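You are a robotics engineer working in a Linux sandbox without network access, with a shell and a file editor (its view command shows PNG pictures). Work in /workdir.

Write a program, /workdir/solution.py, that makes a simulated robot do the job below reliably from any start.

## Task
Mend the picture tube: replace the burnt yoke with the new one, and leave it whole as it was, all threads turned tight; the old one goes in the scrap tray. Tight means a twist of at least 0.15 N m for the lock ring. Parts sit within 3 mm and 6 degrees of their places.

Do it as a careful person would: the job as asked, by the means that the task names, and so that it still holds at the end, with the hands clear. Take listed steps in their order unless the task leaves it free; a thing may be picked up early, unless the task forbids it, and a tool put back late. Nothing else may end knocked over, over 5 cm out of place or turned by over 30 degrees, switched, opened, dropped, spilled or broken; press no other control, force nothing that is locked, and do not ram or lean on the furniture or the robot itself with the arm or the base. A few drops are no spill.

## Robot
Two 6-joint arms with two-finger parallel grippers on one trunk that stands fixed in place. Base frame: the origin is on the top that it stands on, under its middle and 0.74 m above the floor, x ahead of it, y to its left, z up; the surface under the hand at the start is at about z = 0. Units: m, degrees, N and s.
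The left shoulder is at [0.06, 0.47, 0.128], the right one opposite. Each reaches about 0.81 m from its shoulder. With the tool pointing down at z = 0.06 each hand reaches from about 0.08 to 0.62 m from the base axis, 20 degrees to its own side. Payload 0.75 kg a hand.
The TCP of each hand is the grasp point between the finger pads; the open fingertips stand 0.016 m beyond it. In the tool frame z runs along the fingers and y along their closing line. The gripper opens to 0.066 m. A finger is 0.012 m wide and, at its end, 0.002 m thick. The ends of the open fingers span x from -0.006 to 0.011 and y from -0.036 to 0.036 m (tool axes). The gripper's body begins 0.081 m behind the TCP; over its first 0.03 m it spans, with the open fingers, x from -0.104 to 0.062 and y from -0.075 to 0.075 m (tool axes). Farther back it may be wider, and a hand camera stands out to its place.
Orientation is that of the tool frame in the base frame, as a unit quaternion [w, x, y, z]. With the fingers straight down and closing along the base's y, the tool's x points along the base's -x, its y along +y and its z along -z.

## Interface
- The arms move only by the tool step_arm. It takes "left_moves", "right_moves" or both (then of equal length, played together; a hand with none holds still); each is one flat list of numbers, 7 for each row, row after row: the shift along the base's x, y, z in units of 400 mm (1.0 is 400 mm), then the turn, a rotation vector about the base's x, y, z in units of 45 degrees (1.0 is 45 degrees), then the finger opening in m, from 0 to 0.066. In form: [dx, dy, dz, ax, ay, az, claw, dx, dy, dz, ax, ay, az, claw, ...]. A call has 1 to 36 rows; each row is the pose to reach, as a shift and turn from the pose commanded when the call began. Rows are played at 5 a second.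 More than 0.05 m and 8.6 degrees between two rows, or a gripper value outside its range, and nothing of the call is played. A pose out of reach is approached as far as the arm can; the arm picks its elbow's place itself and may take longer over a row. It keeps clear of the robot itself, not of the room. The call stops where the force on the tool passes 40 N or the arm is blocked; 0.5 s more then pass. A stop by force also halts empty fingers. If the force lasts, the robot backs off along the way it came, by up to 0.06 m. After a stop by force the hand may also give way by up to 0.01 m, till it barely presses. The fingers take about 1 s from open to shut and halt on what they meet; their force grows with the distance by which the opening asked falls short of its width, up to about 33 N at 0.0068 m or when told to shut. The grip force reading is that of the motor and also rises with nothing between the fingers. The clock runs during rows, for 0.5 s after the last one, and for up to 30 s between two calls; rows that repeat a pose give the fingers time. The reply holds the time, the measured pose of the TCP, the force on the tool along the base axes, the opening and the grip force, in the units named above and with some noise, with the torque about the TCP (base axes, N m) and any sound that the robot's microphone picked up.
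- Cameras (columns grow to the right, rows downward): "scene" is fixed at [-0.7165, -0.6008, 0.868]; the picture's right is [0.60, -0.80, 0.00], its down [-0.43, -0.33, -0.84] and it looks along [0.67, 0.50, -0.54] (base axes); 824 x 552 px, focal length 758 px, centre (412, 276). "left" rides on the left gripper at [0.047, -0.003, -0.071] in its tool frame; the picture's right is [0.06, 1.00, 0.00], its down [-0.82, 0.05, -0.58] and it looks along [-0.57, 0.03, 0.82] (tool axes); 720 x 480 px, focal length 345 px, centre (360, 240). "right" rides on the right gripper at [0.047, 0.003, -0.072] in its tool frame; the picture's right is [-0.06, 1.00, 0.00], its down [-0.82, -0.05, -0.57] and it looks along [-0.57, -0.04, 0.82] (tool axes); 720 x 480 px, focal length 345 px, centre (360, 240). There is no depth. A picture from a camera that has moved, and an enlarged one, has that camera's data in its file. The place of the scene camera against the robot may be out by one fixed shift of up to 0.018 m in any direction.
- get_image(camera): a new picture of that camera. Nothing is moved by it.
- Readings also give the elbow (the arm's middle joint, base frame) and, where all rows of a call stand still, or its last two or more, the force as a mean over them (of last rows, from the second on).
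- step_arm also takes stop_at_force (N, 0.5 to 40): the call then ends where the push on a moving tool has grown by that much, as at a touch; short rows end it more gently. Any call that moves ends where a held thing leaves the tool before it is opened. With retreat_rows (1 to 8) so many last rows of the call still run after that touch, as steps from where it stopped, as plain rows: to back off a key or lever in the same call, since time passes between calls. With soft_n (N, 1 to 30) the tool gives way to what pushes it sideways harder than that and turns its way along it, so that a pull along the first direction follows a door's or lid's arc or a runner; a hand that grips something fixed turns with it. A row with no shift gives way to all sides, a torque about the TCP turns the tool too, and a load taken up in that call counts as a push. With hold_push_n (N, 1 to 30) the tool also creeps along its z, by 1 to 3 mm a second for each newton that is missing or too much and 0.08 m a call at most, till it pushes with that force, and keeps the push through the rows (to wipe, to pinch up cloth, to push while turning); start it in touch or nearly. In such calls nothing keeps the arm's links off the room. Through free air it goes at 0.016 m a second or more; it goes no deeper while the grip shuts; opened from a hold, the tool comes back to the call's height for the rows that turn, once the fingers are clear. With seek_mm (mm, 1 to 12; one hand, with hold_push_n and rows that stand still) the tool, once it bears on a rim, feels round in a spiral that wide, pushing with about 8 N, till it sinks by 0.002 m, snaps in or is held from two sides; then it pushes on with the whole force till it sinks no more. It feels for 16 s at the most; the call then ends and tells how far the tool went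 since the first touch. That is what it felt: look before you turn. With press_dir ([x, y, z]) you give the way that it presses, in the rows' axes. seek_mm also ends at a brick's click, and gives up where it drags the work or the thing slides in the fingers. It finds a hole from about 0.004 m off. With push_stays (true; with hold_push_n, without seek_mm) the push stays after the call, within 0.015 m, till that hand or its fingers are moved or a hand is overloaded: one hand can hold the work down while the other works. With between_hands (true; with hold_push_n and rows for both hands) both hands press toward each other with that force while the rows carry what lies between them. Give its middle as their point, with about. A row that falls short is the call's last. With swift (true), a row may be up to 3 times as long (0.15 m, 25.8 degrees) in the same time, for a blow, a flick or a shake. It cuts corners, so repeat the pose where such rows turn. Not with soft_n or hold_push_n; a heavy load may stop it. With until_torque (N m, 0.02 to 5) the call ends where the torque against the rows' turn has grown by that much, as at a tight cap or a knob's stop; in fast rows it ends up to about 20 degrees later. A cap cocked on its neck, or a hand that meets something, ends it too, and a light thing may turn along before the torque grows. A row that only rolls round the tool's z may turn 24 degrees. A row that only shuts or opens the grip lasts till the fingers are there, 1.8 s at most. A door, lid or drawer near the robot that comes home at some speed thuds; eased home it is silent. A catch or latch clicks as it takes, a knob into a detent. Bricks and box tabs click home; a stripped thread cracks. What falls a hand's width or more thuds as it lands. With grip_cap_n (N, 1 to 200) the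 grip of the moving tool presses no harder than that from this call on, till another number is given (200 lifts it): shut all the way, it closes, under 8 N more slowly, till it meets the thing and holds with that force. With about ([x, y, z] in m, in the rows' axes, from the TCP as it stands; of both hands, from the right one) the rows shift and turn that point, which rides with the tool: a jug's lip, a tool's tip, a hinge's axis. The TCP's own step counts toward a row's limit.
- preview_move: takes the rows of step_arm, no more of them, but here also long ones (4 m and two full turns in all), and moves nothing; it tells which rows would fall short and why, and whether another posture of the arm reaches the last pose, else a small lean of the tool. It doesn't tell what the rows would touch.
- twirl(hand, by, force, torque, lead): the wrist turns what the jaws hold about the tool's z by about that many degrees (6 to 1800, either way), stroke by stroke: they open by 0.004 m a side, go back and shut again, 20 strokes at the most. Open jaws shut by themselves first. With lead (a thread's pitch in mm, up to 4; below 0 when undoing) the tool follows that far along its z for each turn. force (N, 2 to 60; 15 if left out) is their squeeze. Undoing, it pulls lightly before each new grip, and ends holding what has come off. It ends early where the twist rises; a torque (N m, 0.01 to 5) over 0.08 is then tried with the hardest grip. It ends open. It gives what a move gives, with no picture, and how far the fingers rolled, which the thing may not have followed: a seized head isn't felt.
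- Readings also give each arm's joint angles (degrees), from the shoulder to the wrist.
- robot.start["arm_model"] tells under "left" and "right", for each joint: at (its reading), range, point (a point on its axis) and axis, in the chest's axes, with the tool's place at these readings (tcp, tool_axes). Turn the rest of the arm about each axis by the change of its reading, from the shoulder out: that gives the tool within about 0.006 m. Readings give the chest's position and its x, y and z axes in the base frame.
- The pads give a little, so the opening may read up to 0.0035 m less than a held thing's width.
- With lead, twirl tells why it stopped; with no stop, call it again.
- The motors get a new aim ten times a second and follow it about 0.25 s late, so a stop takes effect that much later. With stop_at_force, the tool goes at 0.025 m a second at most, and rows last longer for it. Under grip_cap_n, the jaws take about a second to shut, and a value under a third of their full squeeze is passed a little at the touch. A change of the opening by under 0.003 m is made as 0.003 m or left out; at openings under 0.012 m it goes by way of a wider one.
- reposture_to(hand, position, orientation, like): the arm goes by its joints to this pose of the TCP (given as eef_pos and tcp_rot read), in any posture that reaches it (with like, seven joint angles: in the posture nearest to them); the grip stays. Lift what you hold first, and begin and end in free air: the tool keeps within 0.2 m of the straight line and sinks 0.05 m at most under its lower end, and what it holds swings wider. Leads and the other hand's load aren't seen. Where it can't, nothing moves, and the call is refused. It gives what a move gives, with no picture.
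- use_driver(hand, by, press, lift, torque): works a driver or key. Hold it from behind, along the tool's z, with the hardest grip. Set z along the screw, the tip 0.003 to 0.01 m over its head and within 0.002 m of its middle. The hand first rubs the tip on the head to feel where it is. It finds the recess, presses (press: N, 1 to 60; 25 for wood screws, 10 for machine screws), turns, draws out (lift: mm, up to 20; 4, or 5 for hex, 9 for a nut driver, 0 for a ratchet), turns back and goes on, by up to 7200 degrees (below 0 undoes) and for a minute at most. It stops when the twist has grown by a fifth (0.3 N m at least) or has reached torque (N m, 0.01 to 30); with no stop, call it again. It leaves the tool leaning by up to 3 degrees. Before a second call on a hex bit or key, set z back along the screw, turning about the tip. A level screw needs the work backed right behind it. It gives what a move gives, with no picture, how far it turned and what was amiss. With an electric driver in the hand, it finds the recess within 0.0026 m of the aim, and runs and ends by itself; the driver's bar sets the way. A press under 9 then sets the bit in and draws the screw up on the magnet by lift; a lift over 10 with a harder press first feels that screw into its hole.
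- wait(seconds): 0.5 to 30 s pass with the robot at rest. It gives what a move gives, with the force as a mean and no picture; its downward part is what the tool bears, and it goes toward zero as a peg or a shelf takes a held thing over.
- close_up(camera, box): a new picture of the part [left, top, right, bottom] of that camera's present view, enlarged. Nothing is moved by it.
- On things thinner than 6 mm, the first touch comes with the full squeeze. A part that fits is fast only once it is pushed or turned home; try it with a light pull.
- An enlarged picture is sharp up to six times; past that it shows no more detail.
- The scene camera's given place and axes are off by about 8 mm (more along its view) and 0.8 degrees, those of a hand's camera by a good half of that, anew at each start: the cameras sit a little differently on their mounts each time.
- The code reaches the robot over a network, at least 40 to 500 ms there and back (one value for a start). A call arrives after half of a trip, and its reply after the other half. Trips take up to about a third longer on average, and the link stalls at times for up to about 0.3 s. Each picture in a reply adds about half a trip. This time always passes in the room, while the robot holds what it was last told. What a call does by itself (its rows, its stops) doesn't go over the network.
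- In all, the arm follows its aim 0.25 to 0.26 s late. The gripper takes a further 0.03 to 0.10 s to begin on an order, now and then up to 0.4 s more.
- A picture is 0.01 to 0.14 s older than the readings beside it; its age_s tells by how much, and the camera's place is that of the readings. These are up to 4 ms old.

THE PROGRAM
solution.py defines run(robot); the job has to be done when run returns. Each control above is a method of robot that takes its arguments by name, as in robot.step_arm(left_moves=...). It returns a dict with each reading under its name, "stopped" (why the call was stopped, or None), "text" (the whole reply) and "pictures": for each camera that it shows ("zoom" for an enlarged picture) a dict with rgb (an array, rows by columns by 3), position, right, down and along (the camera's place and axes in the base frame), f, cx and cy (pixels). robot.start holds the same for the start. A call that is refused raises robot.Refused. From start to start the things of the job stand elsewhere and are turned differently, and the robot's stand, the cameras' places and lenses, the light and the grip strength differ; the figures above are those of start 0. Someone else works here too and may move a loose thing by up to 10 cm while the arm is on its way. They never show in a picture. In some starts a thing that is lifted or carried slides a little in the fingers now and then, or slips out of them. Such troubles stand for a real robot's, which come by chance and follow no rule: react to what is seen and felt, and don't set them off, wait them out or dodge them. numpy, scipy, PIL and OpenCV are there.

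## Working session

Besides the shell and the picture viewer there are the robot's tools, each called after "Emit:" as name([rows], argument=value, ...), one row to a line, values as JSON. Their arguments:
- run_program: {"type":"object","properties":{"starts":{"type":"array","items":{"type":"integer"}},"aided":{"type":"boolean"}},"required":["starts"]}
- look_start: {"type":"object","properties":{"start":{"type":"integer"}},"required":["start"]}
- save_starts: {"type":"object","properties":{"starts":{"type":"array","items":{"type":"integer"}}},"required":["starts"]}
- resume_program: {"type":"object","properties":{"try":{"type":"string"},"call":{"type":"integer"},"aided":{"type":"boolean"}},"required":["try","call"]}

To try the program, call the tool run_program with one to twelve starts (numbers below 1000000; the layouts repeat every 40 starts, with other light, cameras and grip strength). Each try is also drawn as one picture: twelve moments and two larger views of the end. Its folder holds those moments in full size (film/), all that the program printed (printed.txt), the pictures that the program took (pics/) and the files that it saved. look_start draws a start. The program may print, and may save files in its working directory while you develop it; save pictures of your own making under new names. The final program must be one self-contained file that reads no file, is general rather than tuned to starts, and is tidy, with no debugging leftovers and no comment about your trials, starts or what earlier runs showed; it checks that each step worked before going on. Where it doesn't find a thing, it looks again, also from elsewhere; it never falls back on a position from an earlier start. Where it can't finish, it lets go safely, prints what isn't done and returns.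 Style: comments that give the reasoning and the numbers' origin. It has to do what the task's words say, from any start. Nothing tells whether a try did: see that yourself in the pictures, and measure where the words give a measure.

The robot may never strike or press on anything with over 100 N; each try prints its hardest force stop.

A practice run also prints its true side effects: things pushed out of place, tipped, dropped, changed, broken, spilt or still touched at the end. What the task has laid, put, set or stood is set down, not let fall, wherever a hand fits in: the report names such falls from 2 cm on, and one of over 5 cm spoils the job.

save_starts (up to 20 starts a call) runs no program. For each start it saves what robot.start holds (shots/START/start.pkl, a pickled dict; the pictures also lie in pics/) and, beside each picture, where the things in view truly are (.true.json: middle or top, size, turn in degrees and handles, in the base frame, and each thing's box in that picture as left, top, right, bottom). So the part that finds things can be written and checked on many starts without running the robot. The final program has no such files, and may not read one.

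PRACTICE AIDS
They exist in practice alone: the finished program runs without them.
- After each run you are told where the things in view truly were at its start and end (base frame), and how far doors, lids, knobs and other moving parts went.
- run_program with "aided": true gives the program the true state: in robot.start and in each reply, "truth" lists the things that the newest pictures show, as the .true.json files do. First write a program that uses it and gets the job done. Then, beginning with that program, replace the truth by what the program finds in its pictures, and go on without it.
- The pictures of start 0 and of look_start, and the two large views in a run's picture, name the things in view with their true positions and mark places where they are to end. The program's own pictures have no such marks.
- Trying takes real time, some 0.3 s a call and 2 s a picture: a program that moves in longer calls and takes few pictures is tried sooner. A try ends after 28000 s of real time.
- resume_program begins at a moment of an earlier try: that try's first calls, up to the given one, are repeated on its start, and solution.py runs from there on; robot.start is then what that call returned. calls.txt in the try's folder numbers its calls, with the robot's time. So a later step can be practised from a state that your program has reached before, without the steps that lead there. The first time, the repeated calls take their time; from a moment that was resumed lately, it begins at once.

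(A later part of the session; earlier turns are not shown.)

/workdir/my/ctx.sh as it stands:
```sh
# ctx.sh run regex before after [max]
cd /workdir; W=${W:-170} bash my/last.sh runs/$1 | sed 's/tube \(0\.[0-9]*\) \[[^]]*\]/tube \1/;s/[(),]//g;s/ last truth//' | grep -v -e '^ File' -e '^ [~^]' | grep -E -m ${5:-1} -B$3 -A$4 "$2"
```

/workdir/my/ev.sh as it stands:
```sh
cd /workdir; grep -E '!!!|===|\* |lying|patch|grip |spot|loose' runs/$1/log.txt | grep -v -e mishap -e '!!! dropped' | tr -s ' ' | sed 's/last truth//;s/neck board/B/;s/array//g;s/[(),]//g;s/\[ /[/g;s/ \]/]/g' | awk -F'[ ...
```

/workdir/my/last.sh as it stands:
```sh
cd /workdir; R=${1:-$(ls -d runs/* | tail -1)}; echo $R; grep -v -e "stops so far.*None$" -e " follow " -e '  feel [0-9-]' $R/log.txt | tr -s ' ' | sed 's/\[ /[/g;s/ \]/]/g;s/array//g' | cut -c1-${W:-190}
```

Emit:
run_program(starts=[81,83,84,85,86,87,88,89,90,91,93,94])

```text
start 81: the program ran to its end; ended at 1422 s after 621 calls; force stops 0; side effects: none; picture: runs/033_start81/film.png
truly, at the start (base frame, m): new yoke middle [0.046, -0.125, 0.022], turned 114.0 degrees; red magnet ring middle [0.17, -0.1, 0.133], turned -90.0 degrees; green magnet ring middle [0.17, -0.1, 0.141], turned -90.0 degrees; blue magnet ring middle [0.17, -0.1, 0.149], turned -90.0 degrees; lock ring middle [0.17, -0.1, 0.159], turned -90.0 degrees; neck board middle [0.17, -0.1, 0.186], turned -90.0 degrees; burnt yoke middle [0.17, -0.1, 0.107], turned -90.0 degrees; scrap top [0.09, 0.23, 0.004], turned -90.0 degrees; leaflet middle [0.468, -0.013, 0.133], turned -97.0 degrees; green peg middle [0.37, 0.24, 0.008], turned -169.0 degrees; wire reel middle [0.585, 0.42, 0.015], turned -86.0 degrees
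truly, at the end (base frame, m): new yoke middle [0.17, -0.1, 0.107], turned -90.0 degrees; red magnet ring middle [0.17, -0.1, 0.133], turned -90.0 degrees; green magnet ring middle [0.17, -0.1, 0.141], turned -90.0 degrees; blue magnet ring middle [0.17, -0.1, 0.149], turned 90.0 degrees; lock ring middle [0.17, -0.1, 0.159], turned -85.0 degrees; neck board middle [0.17, -0.1, 0.186], turned -90.0 degrees; burnt yoke middle [0.069, 0.25, 0.028], turned -1.0 degrees; scrap top [0.089, 0.23, 0.004], turned -91.0 degrees; green peg middle [0.37, 0.24, 0.008], turned -169.0 degrees; parts carton middle [0.585, -0.5, 0.03], turned -88.0 degrees; wire reel middle [0.585, 0.42, 0.015], turned -86.0 degrees
Trying again: the blue ring slipped out of the fingers.
Trying again: the burnt yoke slipped out of the fingers.
The picture tube is mended.

start 83: the program ran to its end; ended at 1112 s after 594 calls; force stops 0; side effects: none; picture: runs/033_start83/film.png
truly, at the start (base frame, m): new yoke middle [0.159, -0.234, 0.022], turned -56.0 degrees; red magnet ring middle [0.17, -0.1, 0.133], turned -90.0 degrees; green magnet ring middle [0.17, -0.1, 0.141], turned -90.0 degrees; blue magnet ring middle [0.17, -0.1, 0.149], turned -90.0 degrees; lock ring middle [0.17, -0.1, 0.159], turned -90.0 degrees; neck board middle [0.17, -0.1, 0.186], turned -90.0 degrees; burnt yoke middle [0.17, -0.1, 0.107], turned -90.0 degrees; scrap top [0.09, 0.23, 0.004], turned -90.0 degrees; leaflet middle [0.419, -0.2, 0.133], turned -95.0 degrees; green peg middle [0.37, 0.24, 0.008], turned -169.0 degrees; wire reel middle [0.585, 0.42, 0.015], turned -86.0 degrees
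truly, at the end (base frame, m): new yoke middle [0.17, -0.099, 0.107], turned -90.0 degrees; red magnet ring middle [0.17, -0.1, 0.133], turned -89.0 degrees; green magnet ring middle [0.17, -0.1, 0.141], turned -90.0 degrees; blue magnet ring middle [0.17, -0.1, 0.149], turned -91.0 degrees; lock ring middle [0.17, -0.1, 0.159], turned -87.0 degrees; neck board middle [0.17, -0.1, 0.186], turned -90.0 degrees; burnt yoke middle [0.096, 0.228, 0.026], turned -89.0 degrees; scrap top [0.09, 0.23, 0.004], turned -90.0 degrees; leaflet middle [0.419, -0.2, 0.133], turned -95.0 degrees; green peg middle [0.37, 0.24, 0.008], turned -169.0 degrees; parts carton middle [0.585, -0.5, 0.03], turned -88.0 degrees; wire reel middle [0.585, 0.42, 0.015], turned -86.0 degrees
The picture tube is mended.

start 84: the program ran to its end; ended at 1241 s after 621 calls; force stops 0; side effects: none; picture: runs/033_start84/film.png
truly, at the start (base frame, m): new yoke middle [0.145, -0.262, 0.022], turned 113.0 degrees; red magnet ring middle [0.17, -0.1, 0.133], turned -90.0 degrees; green magnet ring middle [0.17, -0.1, 0.141], turned -90.0 degrees; blue magnet ring middle [0.17, -0.1, 0.149], turned -90.0 degrees; neck board middle [0.17, -0.1, 0.186], turned -90.0 degrees; burnt yoke middle [0.17, -0.1, 0.107], turned -90.0 degrees; scrap top [0.09, 0.23, 0.004], turned -90.0 degrees; leaflet middle [0.438, -0.148, 0.133], turned -110.0 degrees; green peg middle [0.37, 0.24, 0.008], turned -169.0 degrees; wire reel middle [0.585, 0.42, 0.015], turned -86.0 degrees
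truly, at the end (base frame, m): new yoke middle [0.17, -0.099, 0.107], turned -90.0 degrees; red magnet ring middle [0.17, -0.1, 0.133], turned -89.0 degrees; blue magnet ring middle [0.17, -0.1, 0.149], turned -90.0 degrees; neck board middle [0.17, -0.1, 0.186], turned -90.0 degrees; burnt yoke middle [0.096, 0.227, 0.026], turned -92.0 degrees; scrap top [0.09, 0.23, 0.004], turned -90.0 degrees; green peg middle [0.37, 0.24, 0.008], turned -169.0 degrees; parts carton middle [0.585, -0.5, 0.03], turned -88.0 degrees; wire reel middle [0.585, 0.42, 0.015], turned -86.0 degrees; leaflet middle [0.438, -0.148, 0.133], turned -110.0 degrees
Trying again: the burnt yoke is not where it was.
The picture tube is mended.

start 85: the program ran to its end; ended at 1363 s after 710 calls; force stops 0; side effects: none; picture: runs/033_start85/film.png
truly, at the start (base frame, m): new yoke middle [0.132, -0.274, 0.022], turned 35.0 degrees; red magnet ring middle [0.17, -0.1, 0.133], turned -90.0 degrees; green magnet ring middle [0.17, -0.1, 0.141], turned -90.0 degrees; blue magnet ring middle [0.17, -0.1, 0.149], turned -90.0 degrees; lock ring middle [0.17, -0.1, 0.159], turned -90.0 degrees; neck board middle [0.17, -0.1, 0.186], turned -90.0 degrees; burnt yoke middle [0.17, -0.1, 0.107], turned -90.0 degrees; scrap top [0.09, 0.23, 0.004], turned -90.0 degrees; leaflet middle [0.412, -0.183, 0.133], turned -81.0 degrees; green peg middle [0.37, 0.24, 0.008], turned -169.0 degrees; wire reel middle [0.585, 0.42, 0.015], turned -86.0 degrees
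truly, at the end (base frame, m): new yoke middle [0.171, -0.1, 0.107], turned -90.0 degrees; green magnet ring middle [0.169, -0.1, 0.141], turned 90.0 degrees; blue magnet ring middle [0.17, -0.1, 0.149], turned -91.0 degrees; lock ring middle [0.17, -0.1, 0.159], turned -102.0 degrees; neck board middle [0.17, -0.1, 0.186], turned -90.0 degrees; burnt yoke middle [0.093, 0.233, 0.026], turned 31.0 degrees; scrap top [0.09, 0.23, 0.004], turned -90.0 degrees; leaflet middle [0.414, -0.183, 0.133], turned -80.0 degrees; green peg middle [0.37, 0.24, 0.008], turned -169.0 degrees; parts carton middle [0.585, -0.5, 0.03], turned -88.0 degrees; wire reel middle [0.585, 0.42, 0.015], turned -86.0 degrees
Trying again: the green ring slipped out of the fingers.
Trying again: the green ring slipped out of the fingers.
The picture tube is mended.

start 86: the program ran to its end; ended at 1265 s after 575 calls; force stops 0; side effects: none; picture: runs/033_start86/film.png
truly, at the start (base frame, m): new yoke middle [0.138, -0.267, 0.022], turned -99.0 degrees; red magnet ring middle [0.17, -0.1, 0.133], turned -90.0 degrees; green magnet ring middle [0.17, -0.1, 0.141], turned -90.0 degrees; blue magnet ring middle [0.17, -0.1, 0.149], turned -90.0 degrees; lock ring middle [0.17, -0.1, 0.159], turned -90.0 degrees; neck board middle [0.17, -0.1, 0.186], turned -90.0 degrees; burnt yoke middle [0.17, -0.1, 0.107], turned -90.0 degrees; scrap top [0.09, 0.23, 0.004], turned -90.0 degrees; leaflet middle [0.384, -0.158, 0.133], turned -95.0 degrees; green peg middle [0.37, 0.24, 0.008], turned -169.0 degrees; wire reel middle [0.585, 0.42, 0.015], turned -86.0 degrees; scrap tray middle [0.09, 0.23, 0.015], turned -90.0 degrees
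truly, at the end (base frame, m): new yoke middle [0.17, -0.099, 0.107], turned -90.0 degrees; red magnet ring middle [0.17, -0.1, 0.133], turned -90.0 degrees; green magnet ring middle [0.17, -0.099, 0.141], turned -90.0 degrees; blue magnet ring middle [0.17, -0.1, 0.149], turned -91.0 degrees; lock ring middle [0.17, -0.1, 0.159], turned -84.0 degrees; neck board middle [0.17, -0.1, 0.186], turned -90.0 degrees; burnt yoke middle [0.094, 0.228, 0.026], turned -91.0 degrees; scrap top [0.09, 0.23, 0.004], turned -90.0 degrees; green peg middle [0.37, 0.24, 0.008], turned -169.0 degrees; leaflet middle [0.384, -0.158, 0.133], turned -95.0 degrees; parts carton middle [0.585, -0.5, 0.03], turned -88.0 degrees; wire reel middle [0.585, 0.42, 0.015], turned -86.0 degrees
The picture tube is mended.

start 87: the program ran to its end; ended at 1140 s after 555 calls; force stops 0; side effects: none; picture: runs/033_start87/film.png
truly, at the start (base frame, m): new yoke middle [0.18, -0.288, 0.022], turned -119.0 degrees; red magnet ring middle [0.17, -0.1, 0.133], turned -90.0 degrees; green magnet ring middle [0.17, -0.1, 0.141], turned -90.0 degrees; blue magnet ring middle [0.17, -0.1, 0.149], turned -90.0 degrees; lock ring middle [0.17, -0.1, 0.159], turned -90.0 degrees; neck board middle [0.17, -0.1, 0.186], turned -90.0 degrees; burnt yoke middle [0.17, -0.1, 0.107], turned -90.0 degrees; scrap top [0.09, 0.23, 0.004], turned -90.0 degrees; leaflet middle [0.459, -0.164, 0.133], turned -108.0 degrees; green peg middle [0.37, 0.24, 0.008], turned -169.0 degrees; wire reel middle [0.585, 0.42, 0.015], turned -86.0 degrees
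truly, at the end (base frame, m): new yoke middle [0.17, -0.099, 0.107], turned -90.0 degrees; red magnet ring middle [0.17, -0.099, 0.133], turned -90.0 degrees; green magnet ring middle [0.17, -0.1, 0.141], turned -90.0 degrees; blue magnet ring middle [0.17, -0.1, 0.149], turned -90.0 degrees; lock ring middle [0.17, -0.1, 0.159], turned -99.0 degrees; neck board middle [0.17, -0.1, 0.186], turned -90.0 degrees; burnt yoke middle [0.093, 0.231, 0.026], turned -91.0 degrees; scrap top [0.09, 0.23, 0.004], turned -90.0 degrees; green peg middle [0.37, 0.24, 0.008], turned -169.0 degrees; parts carton middle [0.585, -0.5, 0.03], turned -88.0 degrees; leaflet middle [0.459, -0.164, 0.133], turned -108.0 degrees; wire reel middle [0.585, 0.42, 0.015], turned -86.0 degrees
The picture tube is mended.

start 88: the program ran to its end; ended at 1074 s after 619 calls; force stops 0; side effects: none; picture: runs/033_start88/film.png
truly, at the start (base frame, m): new yoke middle [0.175, -0.284, 0.022], turned -18.0 degrees; red magnet ring middle [0.17, -0.1, 0.133], turned -90.0 degrees; green magnet ring middle [0.17, -0.1, 0.141], turned -90.0 degrees; blue magnet ring middle [0.17, -0.1, 0.149], turned -90.0 degrees; lock ring middle [0.17, -0.1, 0.159], turned -90.0 degrees; neck board middle [0.17, -0.1, 0.186], turned -90.0 degrees; burnt yoke middle [0.17, -0.1, 0.107], turned -90.0 degrees; scrap top [0.09, 0.23, 0.004], turned -90.0 degrees; leaflet middle [0.415, -0.037, 0.133], turned -86.0 degrees; green peg middle [0.37, 0.24, 0.008], turned -169.0 degrees; wire reel middle [0.585, 0.42, 0.015], turned -86.0 degrees
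truly, at the end (base frame, m): new yoke middle [0.17, -0.099, 0.107], turned -90.0 degrees; red magnet ring middle [0.171, -0.1, 0.133], turned -91.0 degrees; green magnet ring middle [0.171, -0.1, 0.141], turned -90.0 degrees; blue magnet ring middle [0.17, -0.1, 0.149], turned -91.0 degrees; lock ring middle [0.17, -0.1, 0.159], turned -103.0 degrees; neck board middle [0.17, -0.1, 0.186], turned -90.0 degrees; burnt yoke middle [0.093, 0.231, 0.026], turned 153.0 degrees; scrap top [0.09, 0.23, 0.004], turned -90.0 degrees; green peg middle [0.37, 0.24, 0.008], turned -169.0 degrees; wire reel middle [0.585, 0.42, 0.015], turned -86.0 degrees; parts carton middle [0.585, -0.5, 0.03], turned -88.0 degrees
Trying again: the red ring slipped out of the fingers.
The picture tube is mended.

start 89: the program ran to its end; ended at 1181 s after 606 calls; force stops 0; side effects: none; picture: runs/033_start89/film.png
truly, at the start (base frame, m): new yoke middle [0.087, -0.249, 0.022], turned 49.0 degrees; red magnet ring middle [0.17, -0.1, 0.133], turned -90.0 degrees; green magnet ring middle [0.17, -0.1, 0.141], turned -90.0 degrees; blue magnet ring middle [0.17, -0.1, 0.149], turned -90.0 degrees; lock ring middle [0.17, -0.1, 0.159], turned -90.0 degrees; neck board middle [0.17, -0.1, 0.186], turned -90.0 degrees; burnt yoke middle [0.17, -0.1, 0.107], turned -90.0 degrees; scrap top [0.09, 0.23, 0.004], turned -90.0 degrees; leaflet middle [0.416, -0.16, 0.133], turned -79.0 degrees; green peg middle [0.37, 0.24, 0.008], turned -169.0 degrees; wire reel middle [0.585, 0.42, 0.015], turned -86.0 degrees
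truly, at the end (base frame, m): new yoke middle [0.171, -0.1, 0.107], turned -90.0 degrees; red magnet ring middle [0.17, -0.1, 0.133], turned -90.0 degrees; green magnet ring middle [0.171, -0.1, 0.141], turned 89.0 degrees; blue magnet ring middle [0.17, -0.1, 0.149], turned -91.0 degrees; lock ring middle [0.17, -0.1, 0.159], turned -94.0 degrees; neck board middle [0.17, -0.1, 0.186], turned -90.0 degrees; burnt yoke middle [0.091, 0.232, 0.026], turned 16.0 degrees; scrap top [0.09, 0.23, 0.004], turned -90.0 degrees; green peg middle [0.37, 0.24, 0.008], turned -169.0 degrees; leaflet middle [0.416, -0.16, 0.133], turned -79.0 degrees; parts carton middle [0.585, -0.5, 0.03], turned -88.0 degrees; wire reel middle [0.585, 0.42, 0.015], turned -86.0 degrees
Trying again: the green ring slipped out of the fingers.
The picture tube is mended.

start 90: the program ran to its end; ended at 1027 s after 602 calls; force stops 0; side effects: none; picture: runs/033_start90/film.png
truly, at the start (base frame, m): new yoke middle [0.155, -0.236, 0.022], turned -69.0 degrees; red magnet ring middle [0.17, -0.1, 0.133], turned -90.0 degrees; green magnet ring middle [0.17, -0.1, 0.141], turned -90.0 degrees; blue magnet ring middle [0.17, -0.1, 0.149], turned -90.0 degrees; lock ring middle [0.17, -0.1, 0.159], turned -90.0 degrees; neck board middle [0.17, -0.1, 0.186], turned -90.0 degrees; burnt yoke middle [0.17, -0.1, 0.107], turned -90.0 degrees; scrap top [0.09, 0.23, 0.004], turned -90.0 degrees; leaflet middle [0.393, -0.196, 0.133], turned -101.0 degrees; green peg middle [0.37, 0.24, 0.008], turned -169.0 degrees; wire reel middle [0.585, 0.42, 0.015], turned -86.0 degrees
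truly, at the end (base frame, m): new yoke middle [0.17, -0.099, 0.107], turned -90.0 degrees; red magnet ring middle [0.17, -0.1, 0.133], turned -90.0 degrees; green magnet ring middle [0.169, -0.1, 0.141], turned -90.0 degrees; blue magnet ring middle [0.17, -0.1, 0.149], turned -90.0 degrees; lock ring middle [0.17, -0.1, 0.159], turned -100.0 degrees; neck board middle [0.17, -0.1, 0.186], turned -90.0 degrees; burnt yoke middle [0.09, 0.225, 0.026], turned -106.0 degrees; scrap top [0.09, 0.23, 0.004], turned -90.0 degrees; leaflet middle [0.393, -0.196, 0.133], turned -101.0 degrees; green peg middle [0.37, 0.24, 0.008], turned -169.0 degrees; parts carton middle [0.585, -0.5, 0.03], turned -88.0 degrees; wire reel middle [0.585, 0.42, 0.015], turned -86.0 degrees
The picture tube is mended.

start 91: the program ran to its end; ended at 999 s after 572 calls; force stops 0; side effects: none; picture: runs/033_start91/film.png
truly, at the start (base frame, m): new yoke middle [0.149, -0.305, 0.022], turned 13.0 degrees; red magnet ring middle [0.17, -0.1, 0.133], turned -90.0 degrees; green magnet ring middle [0.17, -0.1, 0.141], turned -90.0 degrees; blue magnet ring middle [0.17, -0.1, 0.149], turned -90.0 degrees; lock ring middle [0.17, -0.1, 0.159], turned -90.0 degrees; neck board middle [0.17, -0.1, 0.186], turned -90.0 degrees; burnt yoke middle [0.17, -0.1, 0.107], turned -90.0 degrees; scrap top [0.09, 0.23, 0.004], turned -90.0 degrees; leaflet middle [0.479, -0.196, 0.133], turned -87.0 degrees; green peg middle [0.37, 0.24, 0.008], turned -169.0 degrees; wire reel middle [0.585, 0.42, 0.015], turned -86.0 degrees
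truly, at the end (base frame, m): new yoke middle [0.17, -0.099, 0.107], turned -90.0 degrees; red magnet ring middle [0.17, -0.1, 0.133], turned -91.0 degrees; green magnet ring middle [0.17, -0.1, 0.141], turned -90.0 degrees; blue magnet ring middle [0.17, -0.099, 0.149], turned -90.0 degrees; lock ring middle [0.17, -0.1, 0.159], turned -100.0 degrees; neck board middle [0.17, -0.1, 0.186], turned -90.0 degrees; burnt yoke middle [0.095, 0.229, 0.026], turned -90.0 degrees; scrap top [0.09, 0.23, 0.004], turned -90.0 degrees; green peg middle [0.37, 0.24, 0.008], turned -169.0 degrees; leaflet middle [0.479, -0.196, 0.133], turned -87.0 degrees; parts carton middle [0.585, -0.5, 0.03], turned -88.0 degrees; wire reel middle [0.585, 0.42, 0.015], turned -86.0 degrees
The picture tube is mended.

start 93: the program ran to its end; ended at 1244 s after 693 calls; force stops 0; side effects: none; picture: runs/033_start93/film.png
truly, at the start (base frame, m): new yoke middle [0.121, -0.246, 0.022], turned -111.0 degrees; red magnet ring middle [0.17, -0.1, 0.133], turned -90.0 degrees; green magnet ring middle [0.17, -0.1, 0.141], turned -90.0 degrees; blue magnet ring middle [0.17, -0.1, 0.149], turned -90.0 degrees; lock ring middle [0.17, -0.1, 0.159], turned -90.0 degrees; neck board middle [0.17, -0.1, 0.186], turned -90.0 degrees; burnt yoke middle [0.17, -0.1, 0.107], turned -90.0 degrees; scrap top [0.09, 0.23, 0.004], turned -90.0 degrees; leaflet middle [0.418, -0.121, 0.133], turned -74.0 degrees; green peg middle [0.37, 0.24, 0.008], turned -169.0 degrees; wire reel middle [0.585, 0.42, 0.015], turned -86.0 degrees
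truly, at the end (base frame, m): new yoke middle [0.17, -0.099, 0.107], turned -91.0 degrees; red magnet ring middle [0.17, -0.1, 0.133], turned -90.0 degrees; green magnet ring middle [0.169, -0.101, 0.141], turned -91.0 degrees; blue magnet ring middle [0.17, -0.1, 0.149], turned 90.0 degrees; lock ring middle [0.17, -0.1, 0.159], turned -100.0 degrees; neck board middle [0.17, -0.1, 0.186], turned -90.0 degrees; burnt yoke middle [0.093, 0.229, 0.026], turned 62.0 degrees; scrap top [0.09, 0.23, 0.004], turned -90.0 degrees; green peg middle [0.37, 0.24, 0.008], turned -169.0 degrees; parts carton middle [0.585, -0.5, 0.03], turned -88.0 degrees; leaflet middle [0.418, -0.121, 0.133], turned -74.0 degrees; wire reel middle [0.585, 0.42, 0.015], turned -86.0 degrees
Trying again: the blue ring slipped out of the fingers.
Trying again: the green ring slipped out of the fingers.
Trying again: the blue ring is not where it was.
The picture tube is mended.

start 94: the program ran to its end; ended at 1007 s after 586 calls; force stops 0; side effects: none; picture: runs/033_start94/film.png
truly, at the start (base frame, m): new yoke middle [0.2, -0.257, 0.022], turned -2.0 degrees; red magnet ring middle [0.17, -0.1, 0.133], turned -90.0 degrees; green magnet ring middle [0.17, -0.1, 0.141], turned -90.0 degrees; blue magnet ring middle [0.17, -0.1, 0.149], turned -90.0 degrees; lock ring middle [0.17, -0.1, 0.159], turned -90.0 degrees; neck board middle [0.17, -0.1, 0.186], turned -90.0 degrees; burnt yoke middle [0.17, -0.1, 0.107], turned -90.0 degrees; scrap top [0.09, 0.23, 0.004], turned -90.0 degrees; leaflet middle [0.465, -0.133, 0.133], turned -73.0 degrees; green peg middle [0.37, 0.24, 0.008], turned -169.0 degrees; wire reel middle [0.585, 0.42, 0.015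], turned -86.0 degrees
truly, at the end (base frame, m): new yoke middle [0.17, -0.1, 0.107], turned -90.0 degrees; red magnet ring middle [0.169, -0.1, 0.133], turned -90.0 degrees; green magnet ring middle [0.17, -0.101, 0.141], turned -90.0 degrees; blue magnet ring middle [0.171, -0.1, 0.149], turned -90.0 degrees; lock ring middle [0.17, -0.1, 0.159], turned -84.0 degrees; neck board middle [0.17, -0.1, 0.186], turned -90.0 degrees; burnt yoke middle [0.092, 0.224, 0.026], turned -105.0 degrees; scrap top [0.09, 0.23, 0.004], turned -90.0 degrees; green peg middle [0.37, 0.24, 0.008], turned -169.0 degrees; parts carton middle [0.585, -0.5, 0.03], turned -88.0 degrees; wire reel middle [0.585, 0.42, 0.015], turned -86.0 degrees
The picture tube is mended.
```

```bash
cd /workdir; ls runs | tail -13; for s in 81 85 88 89 93 84; do echo "=== $s"; bash my/ctx.sh 033_start$s '!!!' 4 22 | cut -c1-190 | grep -v 'follow\|feel [0-9]' ; done | head -230
```

```text
032_start78
033_start81
033_start83
033_start84
033_start85
033_start86
033_start87
033_start88
033_start89
033_start90
033_start91
033_start93
033_start94
=== 81
[169] * gripped blue ring [172.7 -99.5 145.8] -82.6 w 35.9 |
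[174] feel ends -1.5 [0.5 -0.4 -0. 0.2 0.3] F [0. -1.6 -4.7]
[174] spot ['300 -372 c0.00']
[176] >> step_arm heard: thud | stopped in row 15 right hand: the held thing left the tool; the commanded pose is now the measured one | 
[176] !!! the blue ring slipped out of the fingers
[176] * mishap blue ring None None w 0.0 |
[182] === track blue ring
[189] lying blue ring 0.91 0.87 [52] [52] tilt 0 [278. -233. 4.]
[189] * tracked blue ring [277.7 -233.5 -0.3] 73.3 w 66.0 |
[189] === off green ring right
[189] grip green ring cost 0.01 w 32 heading 90
[192] tube 0.88 [-0.5 -0.4 -0.1 0. -0. 0.]
[192] top green ring '0.90' [15 0 40] [0.2 0.4 0.1 -0.  0.  5.4]
[192] grip green ring cost 0.01 w 32 heading 96
[196] settle 1 [0.1 -0.8 -0.3 -0.4 0.1 -0.3]
[197] * gripped green ring [172.2 -99.9 137.3] -84.4 w 35.6 |
[202] feel ends -0.5 [-0.2 -0.4 -0.2 0.1 0.1] F [-0.5 -0.3 -5.1]
[202] spot ['304 -376 c0.00']
[205] load green ring 0.90 [23 14 42] [29 16 43] [0.1 0.2 -0.3 -0.3 0.1 0.3] 
[209] feel ends -0.2 [-0.2 -1.2 0. -0.1 0.2] F [1. 0.6 3.1]
[213] feel ends 11.0 [-1.2 -0.4 -0.2 0.3 -0.1] F [-1.7 -0.8 22.4]
[217] loose green ring '0.96' [23 16 49] [0.  0.  0.1 -0.1 0.1 0.2]
[217] * set down green ring [305.4 -375.5 -1.] -119.7 w 65.8 |
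[217] === off red ring right
[217] grip red ring cost 0.01 w 32 heading 90
[220] tube 0.87 [0. 0.2 0.3 0.1 0.1 -0.]
[220] top red ring '1.00' [18 0 40] [0.1 0.3 0.2 -0.  0.  6.4]
=== 85
[391] loose green ring '0.93' [29 17 61] [0.2 -0.6 -0.1 0.1 0.1 0.]
[393] settle 2 [-0.2 -0.6 0.1 0.1 0.1 0.2]
[394] * gripped green ring [288.9 -452.4 -0.5] 134.4 w 35.8 |
[395] >> step_arm stopped in row 7 right hand: the held thing left the tool; the commanded pose is now the measured one | 
[395] !!! the green ring slipped out of the fingers
[395] * mishap green ring None None w 0.0 |
[401] === track green ring
[408] lying green ring 0.93 0.88 [56] [53] tilt 0 [321. -423. 5.]
[408] * tracked green ring [321.1 -423.2 0.5] 125.9 w 65.6 |
[408] === on green ring right
[408] grip green ring cost 1.12 w 32 heading -54
[411] loose green ring '0.93' [18 14 53] [-0.1 -0.9 -0.6 0.  0.  1.]
[412] settle 1 [-0.6 -0.3 0.3 0.2 -0. 0.1]
[414] loose green ring '0.89' [23 17 61] [0.3 0.1 0.1 0.1 0.1 -0.]
[416] settle 2 [-0.7 -0.4 -0.5 -0. 0.3 -0.1]
[417] * gripped green ring [321.3 -424. -0.] 126.9 w 35.8 |
[419] load green ring 0.89 [24 17 46] [32 20 46] [0.6 -1.1 -0.4 0.2 0.1 0.2] 
[421] >> step_arm stopped in row 36 right hand: the held thing left the tool; the commanded pose is now the measured one | 
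[421] !!! the green ring slipped out of the fingers
[421] * mishap green ring None None w 0.0 |
[427] === track green ring
[430] tube 0.86 [0.2 0.6 0.1 -0.1 0.1 0.1]
[430] top green ring None
[433] tube 0.95 [0.3 -0.6 -0.5 -0. -0. -0.2]
[433] top green ring None
[439] lying green ring 0.38 0.10 [23] [6] tilt 61 [147. -132. 177.]
[452] lying green ring 0.88 0.85 [53] [51] tilt 0 [235. -402. 3.]
=== 88
[248] feel ends -0.7 [-0.2 0.2 -0. -0. 0.] F [0.7 0.4 -3.5]
[248] spot ['304 -224 c0.39' '304 -552 c0.00']
[252] load red ring 1.00 [31 18 44] [31 18 44] [-0.4 0.6 -3.9 1.3 0.4 0.1] SLID
[253] >> step_arm stopped in row 6 right hand: the held thing left the tool; the commanded pose is now the measured one | 
[253] !!! the red ring slipped out of the fingers
[253] * mishap red ring None None w 0.0 |
[259] === track red ring
[266] lying red ring 0.90 0.87 [54] [52] tilt 1 [312. -540. -0.]
[266] * tracked red ring [311.8 -540.6 -4.] 121.3 w 65.9 |
[266] === off burnt yoke right
[266] grip burnt yoke cost 0.02 w 38 heading 28
[270] tube 0.94 [0.1 -0.2 -0.5 -0.1 0.1 -0.1]
[270] top burnt yoke None
[273] tube 0.89 [0.3 0. 0. 0.1 -0. 0.1]
[273] top burnt yoke '0.74' [19 0 26 43 18 0] [-0.1 0.2 0.3 -0.  0.1 -0.3]
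[273] grip burnt yoke cost 0.02 w 38 heading 28
[277] settle 1 [-0.3 -0.5 0.9 -0.1 -0. 0.1]
[278] * gripped burnt yoke [185.6 -108.6 85.3] -92.3 w 41.0 |
[288] feel ends 0.8 [1.1 -0.6 -0. -0.2 -0.] F [0.2 0.5 -4.5]
[288] spot ['204 60 c0.00']
[291] load burnt yoke 0.78 [30 0 37 60 37 41] [43 0 39 62 60 60] [1.1 -0.9 -0.3 -0.4 -0.7 0.2] 
[294] feel ends -0.5 [0.6 0. -0. -0. 0.] F [0.3 1.9 1.2]
[297] feel ends 11.3 [-0.4 -0.1 -0.1 0.2 -0.1] F [1. -1.8 10.]
[301] loose burnt yoke '0.90' [39 0 33 63 43 60] [0.5 -0.6 0.5 -0.5 -0.3 -0.8]
[301] * set down burnt yoke [205. 59.7 -0.2] -0.7 w 65.9 |
[301] === on new yoke right
[301] grip new yoke cost 0.01 w 38 heading 44
=== 89
[365] settle 1 [0.3 -0.6 0.9 -0.1 -0. 0.1]
[366] * gripped green ring [312.8 -544.7 -1.4] -151.0 w 35.7 |
[368] load green ring 1.00 [31 18 46] [31 18 46] [0.1 0. -0.1 -0.2 0.3 0.2] 
[370] >> step_arm heard: thud | stopped in row 19 right hand: the held thing left the tool; the commanded pose is now the measured one | 
[370] !!! the green ring slipped out of the fingers
[370] * mishap green ring None None w 0.0 |
[376] === track green ring
[383] lying green ring 0.88 0.88 [53] [53] tilt 1 [246. -335. 3.]
[383] * tracked green ring [246.1 -334.4 -1.1] 64.3 w 66.1 |
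[383] === on green ring right
[383] grip green ring cost 1.64 w 31 heading 109 LEAN -0 tilt 0
[387] loose green ring '0.98' [16 22 52] [-0.6 -0.1 0.1 -0.  0.  0.2]
[388] settle 1 [-0.2 -0.2 0.1 -0.1 0.1 0.1]
[390] loose green ring '0.97' [21 33 59] [-0.1 0.2 0.1 -0.1 0.1 0.7]
[390] settle 0 [-0.2 0.3 0.2 0.1 0. 0.6]
[391] * gripped green ring [245.3 -334.4 -0.9] 65.2 w 36.7 |
[392] spot ['152 -268 c0.00']
[395] load green ring 0.90 [11 33 44] [21 33 44] [-0.1 -0.1 -0.1 0.1 -0. 0.1] 
[400] feel ends -1.1 [0. 0.2 -0.1 0.1 0.] F [-0.7 -0.1 1.8]
[403] feel ends 11.5 [-0.6 -1. -0. 0.1 0.] F [-1. -0.3 22.]
[407] loose green ring '1.00' [18 27 53] [-0.  0.1 -0.7 0.  0.1 -0.1]
[407] * set down green ring [152.6 -266.9 -1.3] -30.1 w 65.8 |
[407] === on green ring right
[407] grip green ring cost 0.05 w 32 heading 150
[410] loose green ring '0.98' [22 13 52] [0.1 0.1 0.6 -0.  0.  0.9]
[411] settle 1 [0.6 1. 0.2 -0.1 0. 0.1]
[413] loose green ring '0.97' [29 17 63] [-0.5 0.1 0.3 -0.1 -0.2 -0.]
=== 93
[183] * gripped blue ring [176.3 -109.4 146.1] -91.7 w 35.7 |
[188] feel ends -1.2 [-0.7 -0.2 -0. -0. 0.] F [1.4 2.6 -3.4]
[188] spot ['364 -436 c0.11']
[190] >> step_arm heard: thud | stopped in row 15 right hand: the held thing left the tool; the commanded pose is now the measured one | 
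[190] !!! the blue ring slipped out of the fingers
[190] * mishap blue ring None None w 0.0 |
[196] === track blue ring
[203] lying blue ring 0.82 0.91 [45] [31] tilt 0 [257. -250. 1.]
[203] * tracked blue ring [258.5 -251.5 -2.7] 23.9 w 65.5 |
[203] === off green ring right
[203] grip green ring cost 0.01 w 32 heading 88
[206] tube 0.86 [-0.1 0.3 0.4 0. 0. 0.]
[206] top green ring '0.89' [17 0 39] [0.1 0.2 -0.5 -0.  0.  0.7]
[206] grip green ring cost 0.01 w 32 heading 89
[215] settle 5 [-0.4 -0.5 -1.1 -0.3 0.2 -0.]
[216] * gripped green ring [176.2 -109.1 137.4] -90.9 w 35.7 |
[221] feel ends -1.2 [0. -0.6 -0. 0. 0.1] F [0. 1.2 -4.2]
[221] spot ['364 -436 c0.13']
[225] load green ring 0.89 [24 17 46] [32 19 47] [0. 0.2 -0.5 0.3 -0.1 0.2] 
[229] feel ends -0.1 [-0.1 0.7 0.1 0.3 0.] F [0.6 -0.4 2.1]
[234] feel ends 7.9 [0.1 -1. -0.3 0.2 0.] F [-8.2 0.1 10.4]
[238] loose green ring '0.95' [25 16 53] [-0.2 -0.3 0.2 0.  -0.  0.4]
[238] * set down green ring [363.7 -435.2 -3.9] 75.3 w 65.8 |
[238] === off red ring right
[238] grip red ring cost 0.01 w 32 heading 88
[242] tube 0.88 [0.2 -0.4 0.1 0. 0. -0.2]
[242] top red ring '0.93' [17 0 40] [0.1 0.2 -0.3 -0.  0.  0.7]
=== 84
[563] top neck board '0.84' [0 70 57 35] [-0.  -0.5 0.2 0.  0.  -0.5]
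[563] === on burnt yoke left
[565] grip burnt yoke cost 0.02 w 38 heading -30
[568] loose burnt yoke None
[568] !!! the burnt yoke is not where it was
[568] * mishap burnt yoke None None w 66.0 |
[573] === track burnt yoke
[580] lying burnt yoke 0.61 0.23 [0 9 0 19 0] [4 11 1 0 0] tilt 60 [247. 92. 35.]
[590] lying burnt yoke 0.84 0.83 [6 5 0 30 0] [7 4 0 32 0] tilt 2 [269. 102. 23.]
[590] * tracked burnt yoke [268.8 103.3 0.] -92.5 w 66.0 |
[590] === on burnt yoke left
[590] grip burnt yoke cost 0.01 w 38 heading -33
[593] loose burnt yoke '0.96' [36 0 31 56 60 60] [0.4 -0.4 -0.4 0.4 0.7 -0.7]
[594] settle 1 [-0.4 -0.2 -0.1 0.1 0. -0.1]
[596] loose burnt yoke '0.93' [44 0 35 65 57 60] [-0.7 0.5 -0.  0.4 0.9 0.4]
[602] settle 5 [-0.5 1.7 -1.5 0.3 0.1 -0.2]
[603] * gripped burnt yoke [268.4 103.5 -0.4] -92.9 w 41.2 |
[607] load burnt yoke 0.83 [48 0 35 43 47 43] [49 0 38 54 60 60] [-0.4 0.1 0.2 0.3 1. 0.] 
[607] loose scrap tray '0.98' [89] [-2.9 3.8 -1.1 0.3 -0.3 -0.6]
[612] feel ends 0.1 [-0.6 -0.5 0. -0.2 -0.4] F [-0.8 -1.2 1.9]
[615] feel ends 13.0 [-0.6 0.7 0.2 0. 0.] F [0.7 1.8 14.9]
[619] loose burnt yoke '0.88' [40 0 33 38 58 60] [0.4 1.  0.  0.5 0.7 -0.1]
[619] * set down burnt yoke [84.4 235.1 5.] -90.2 w 66.0 |
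```

View /workdir/runs/033_start81/film.png

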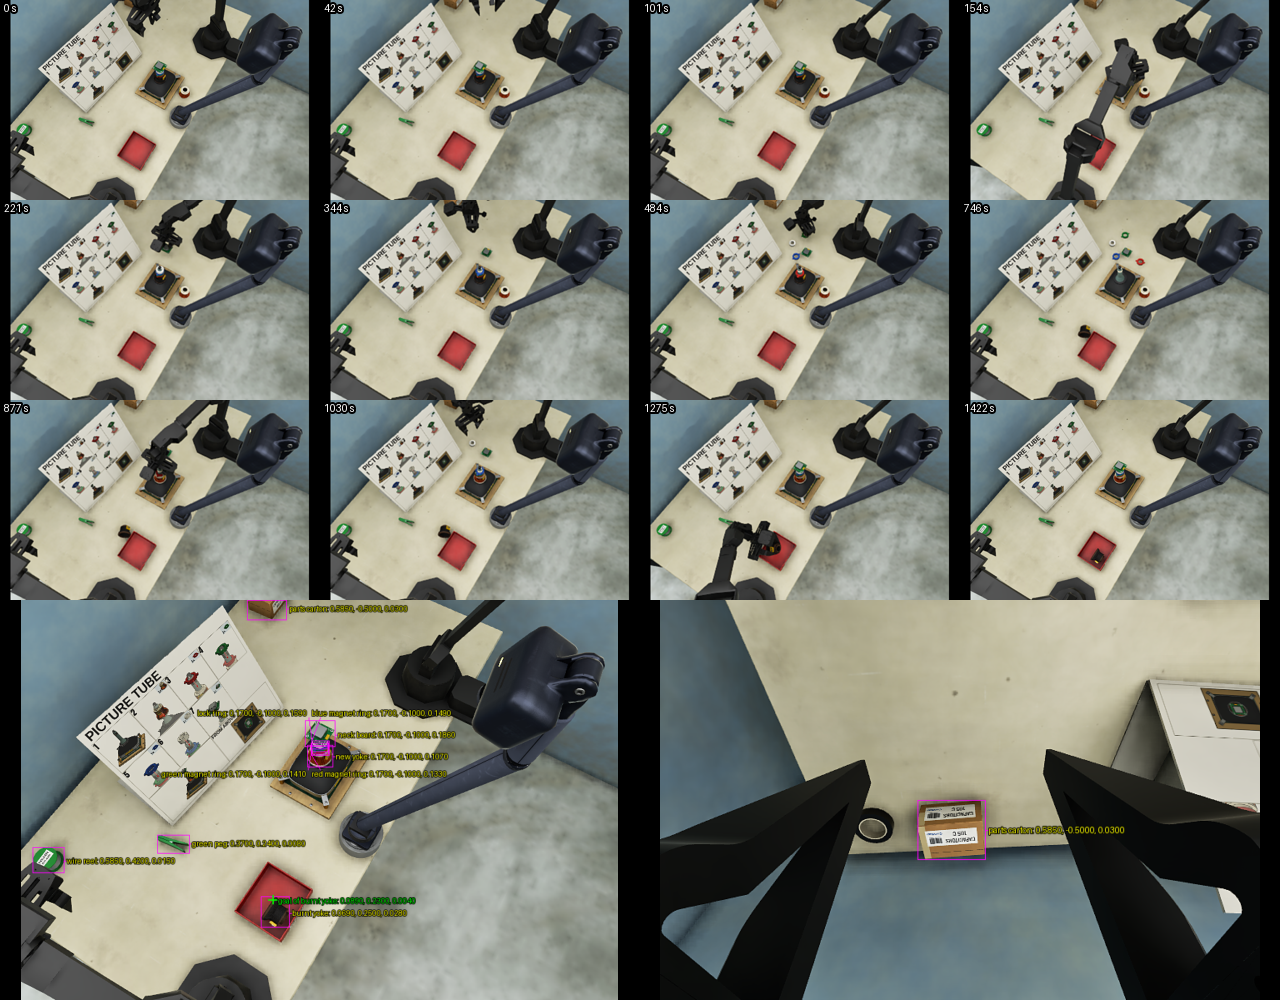

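```bash
cd /workdir; W=170 bash my/ev.sh 033_start85 419 560 | cut -c1-170 | head -120; for r in runs/033_*; do echo -n "$r "; grep -h 'twists' $r/log.txt | sed 's/.*twists//' | awk '{print $(NF-2),$(NF-1),$NF}'; done
```

```text
[421] !!! the green ring slipped out of the fingers
[427] === track green ring
[439] lying green ring 0.38 0.10 [23] [6] tilt 61 [147. -132. 177.]
[452] lying green ring 0.88 0.85 [53] [51] tilt 0 [235. -402. 3.]
[452] * tracked green ring [235. -401.8 0.1] 52.9 w 65.6 | 
[452] === on green ring right
[452] grip green ring cost 1.60 w 31 heading 53 LEAN -0 tilt 0
[456] loose green ring '0.95' [15 22 50] [0.3 -0.1 0.1 -0.  0.  -0.7]
[459] loose green ring '0.97' [21 33 63] [-0.2 0.1 -0.2 -0.1 0.1 0.7]
[462] * gripped green ring [235.2 -401.8 -0.] 52.8 w 35.8 | 
[463] spot ['152 -272 c0.00']
[478] loose green ring '0.94' [17 23 53] [-0.3 -0.4 0.4 -0.  0.1 -0.2]
[478] * set down green ring [152.4 -272.1 -0.4] 14.7 w 65.9 | 
[478] === on green ring right
[478] grip green ring cost 0.57 w 32 heading -165
[482] loose green ring '0.90' [19 12 53] [0.  0.6 0.7 0.  -0.  1.4]
[485] loose green ring '0.99' [32 20 61] [-0.2 -0.1 -0.6 0.  -0.1 -1.]
[490] * gripped green ring [152.2 -271.5 -0.3] 15.0 w 35.8 | 
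[497] * over neck green ring [174. -101.4 189.2] -90.8 T0 w 35.8 | 
[509] * fitted green ring [174.1 -101.7 136.1] -90.7 w 65.6 | 
[512] === on blue ring right
[512] grip blue ring cost 0.02 w 32 heading -60
[516] loose blue ring '1.00' [24 16 53] [0.4 -0.  0.2 0.  0.  -0.4]
[518] loose blue ring '0.89' [24 17 62] [-0.2 -0.  -0.2 0.1 0.  0.4]
[519] * gripped blue ring [312.4 -544.8 -0.7] 120.3 w 35.8 | 
[527] * over neck blue ring [173.2 -101.7 188.3] -90.4 T0 w 35.8 | 
[538] * fitted blue ring [173.6 -101.1 144.7] -90.5 w 65.9 | 
[541] === on lock ring right
[541] grip lock ring cost 0.15 w 28.5 heading -62
[545] loose lock ring '0.96' [55 60] [19.4 -9.6 0.2 0.  -0.1 -98.5]
[545] grip lock ring cost 0.33 w 28.5 heading 140
[549] loose lock ring '0.96' [55 60] [0.6 0.3 0.5 0.1 0.1 0.6]
[552] loose lock ring '0.96' [64 60] [-0.5 -0.5 -0.7 0.2 0.2 0.2]
[557] * gripped lock ring [291.7 -381.2 0.2] 95.6 w 33.9 | 
runs/033_start81 0.21 0.26 0.34]
runs/033_start83 [0. 0.34 0.32]
runs/033_start84 0.27 0.27 0.38]
runs/033_start85 0.24 0.32 0.38]
runs/033_start86 0.32 0.4 ]
runs/033_start87 0.23 0.29 0.33]
runs/033_start88 0.27 0.31 0.38]
runs/033_start89 0.21 0.27 0.34]
runs/033_start90 0.21 0.28 0.35]
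runs/033_start91 0.22 0.31 0.33]
runs/033_start93 0.26 0.33 0.37]
runs/033_start94 0.23 0.28 0.32]
```

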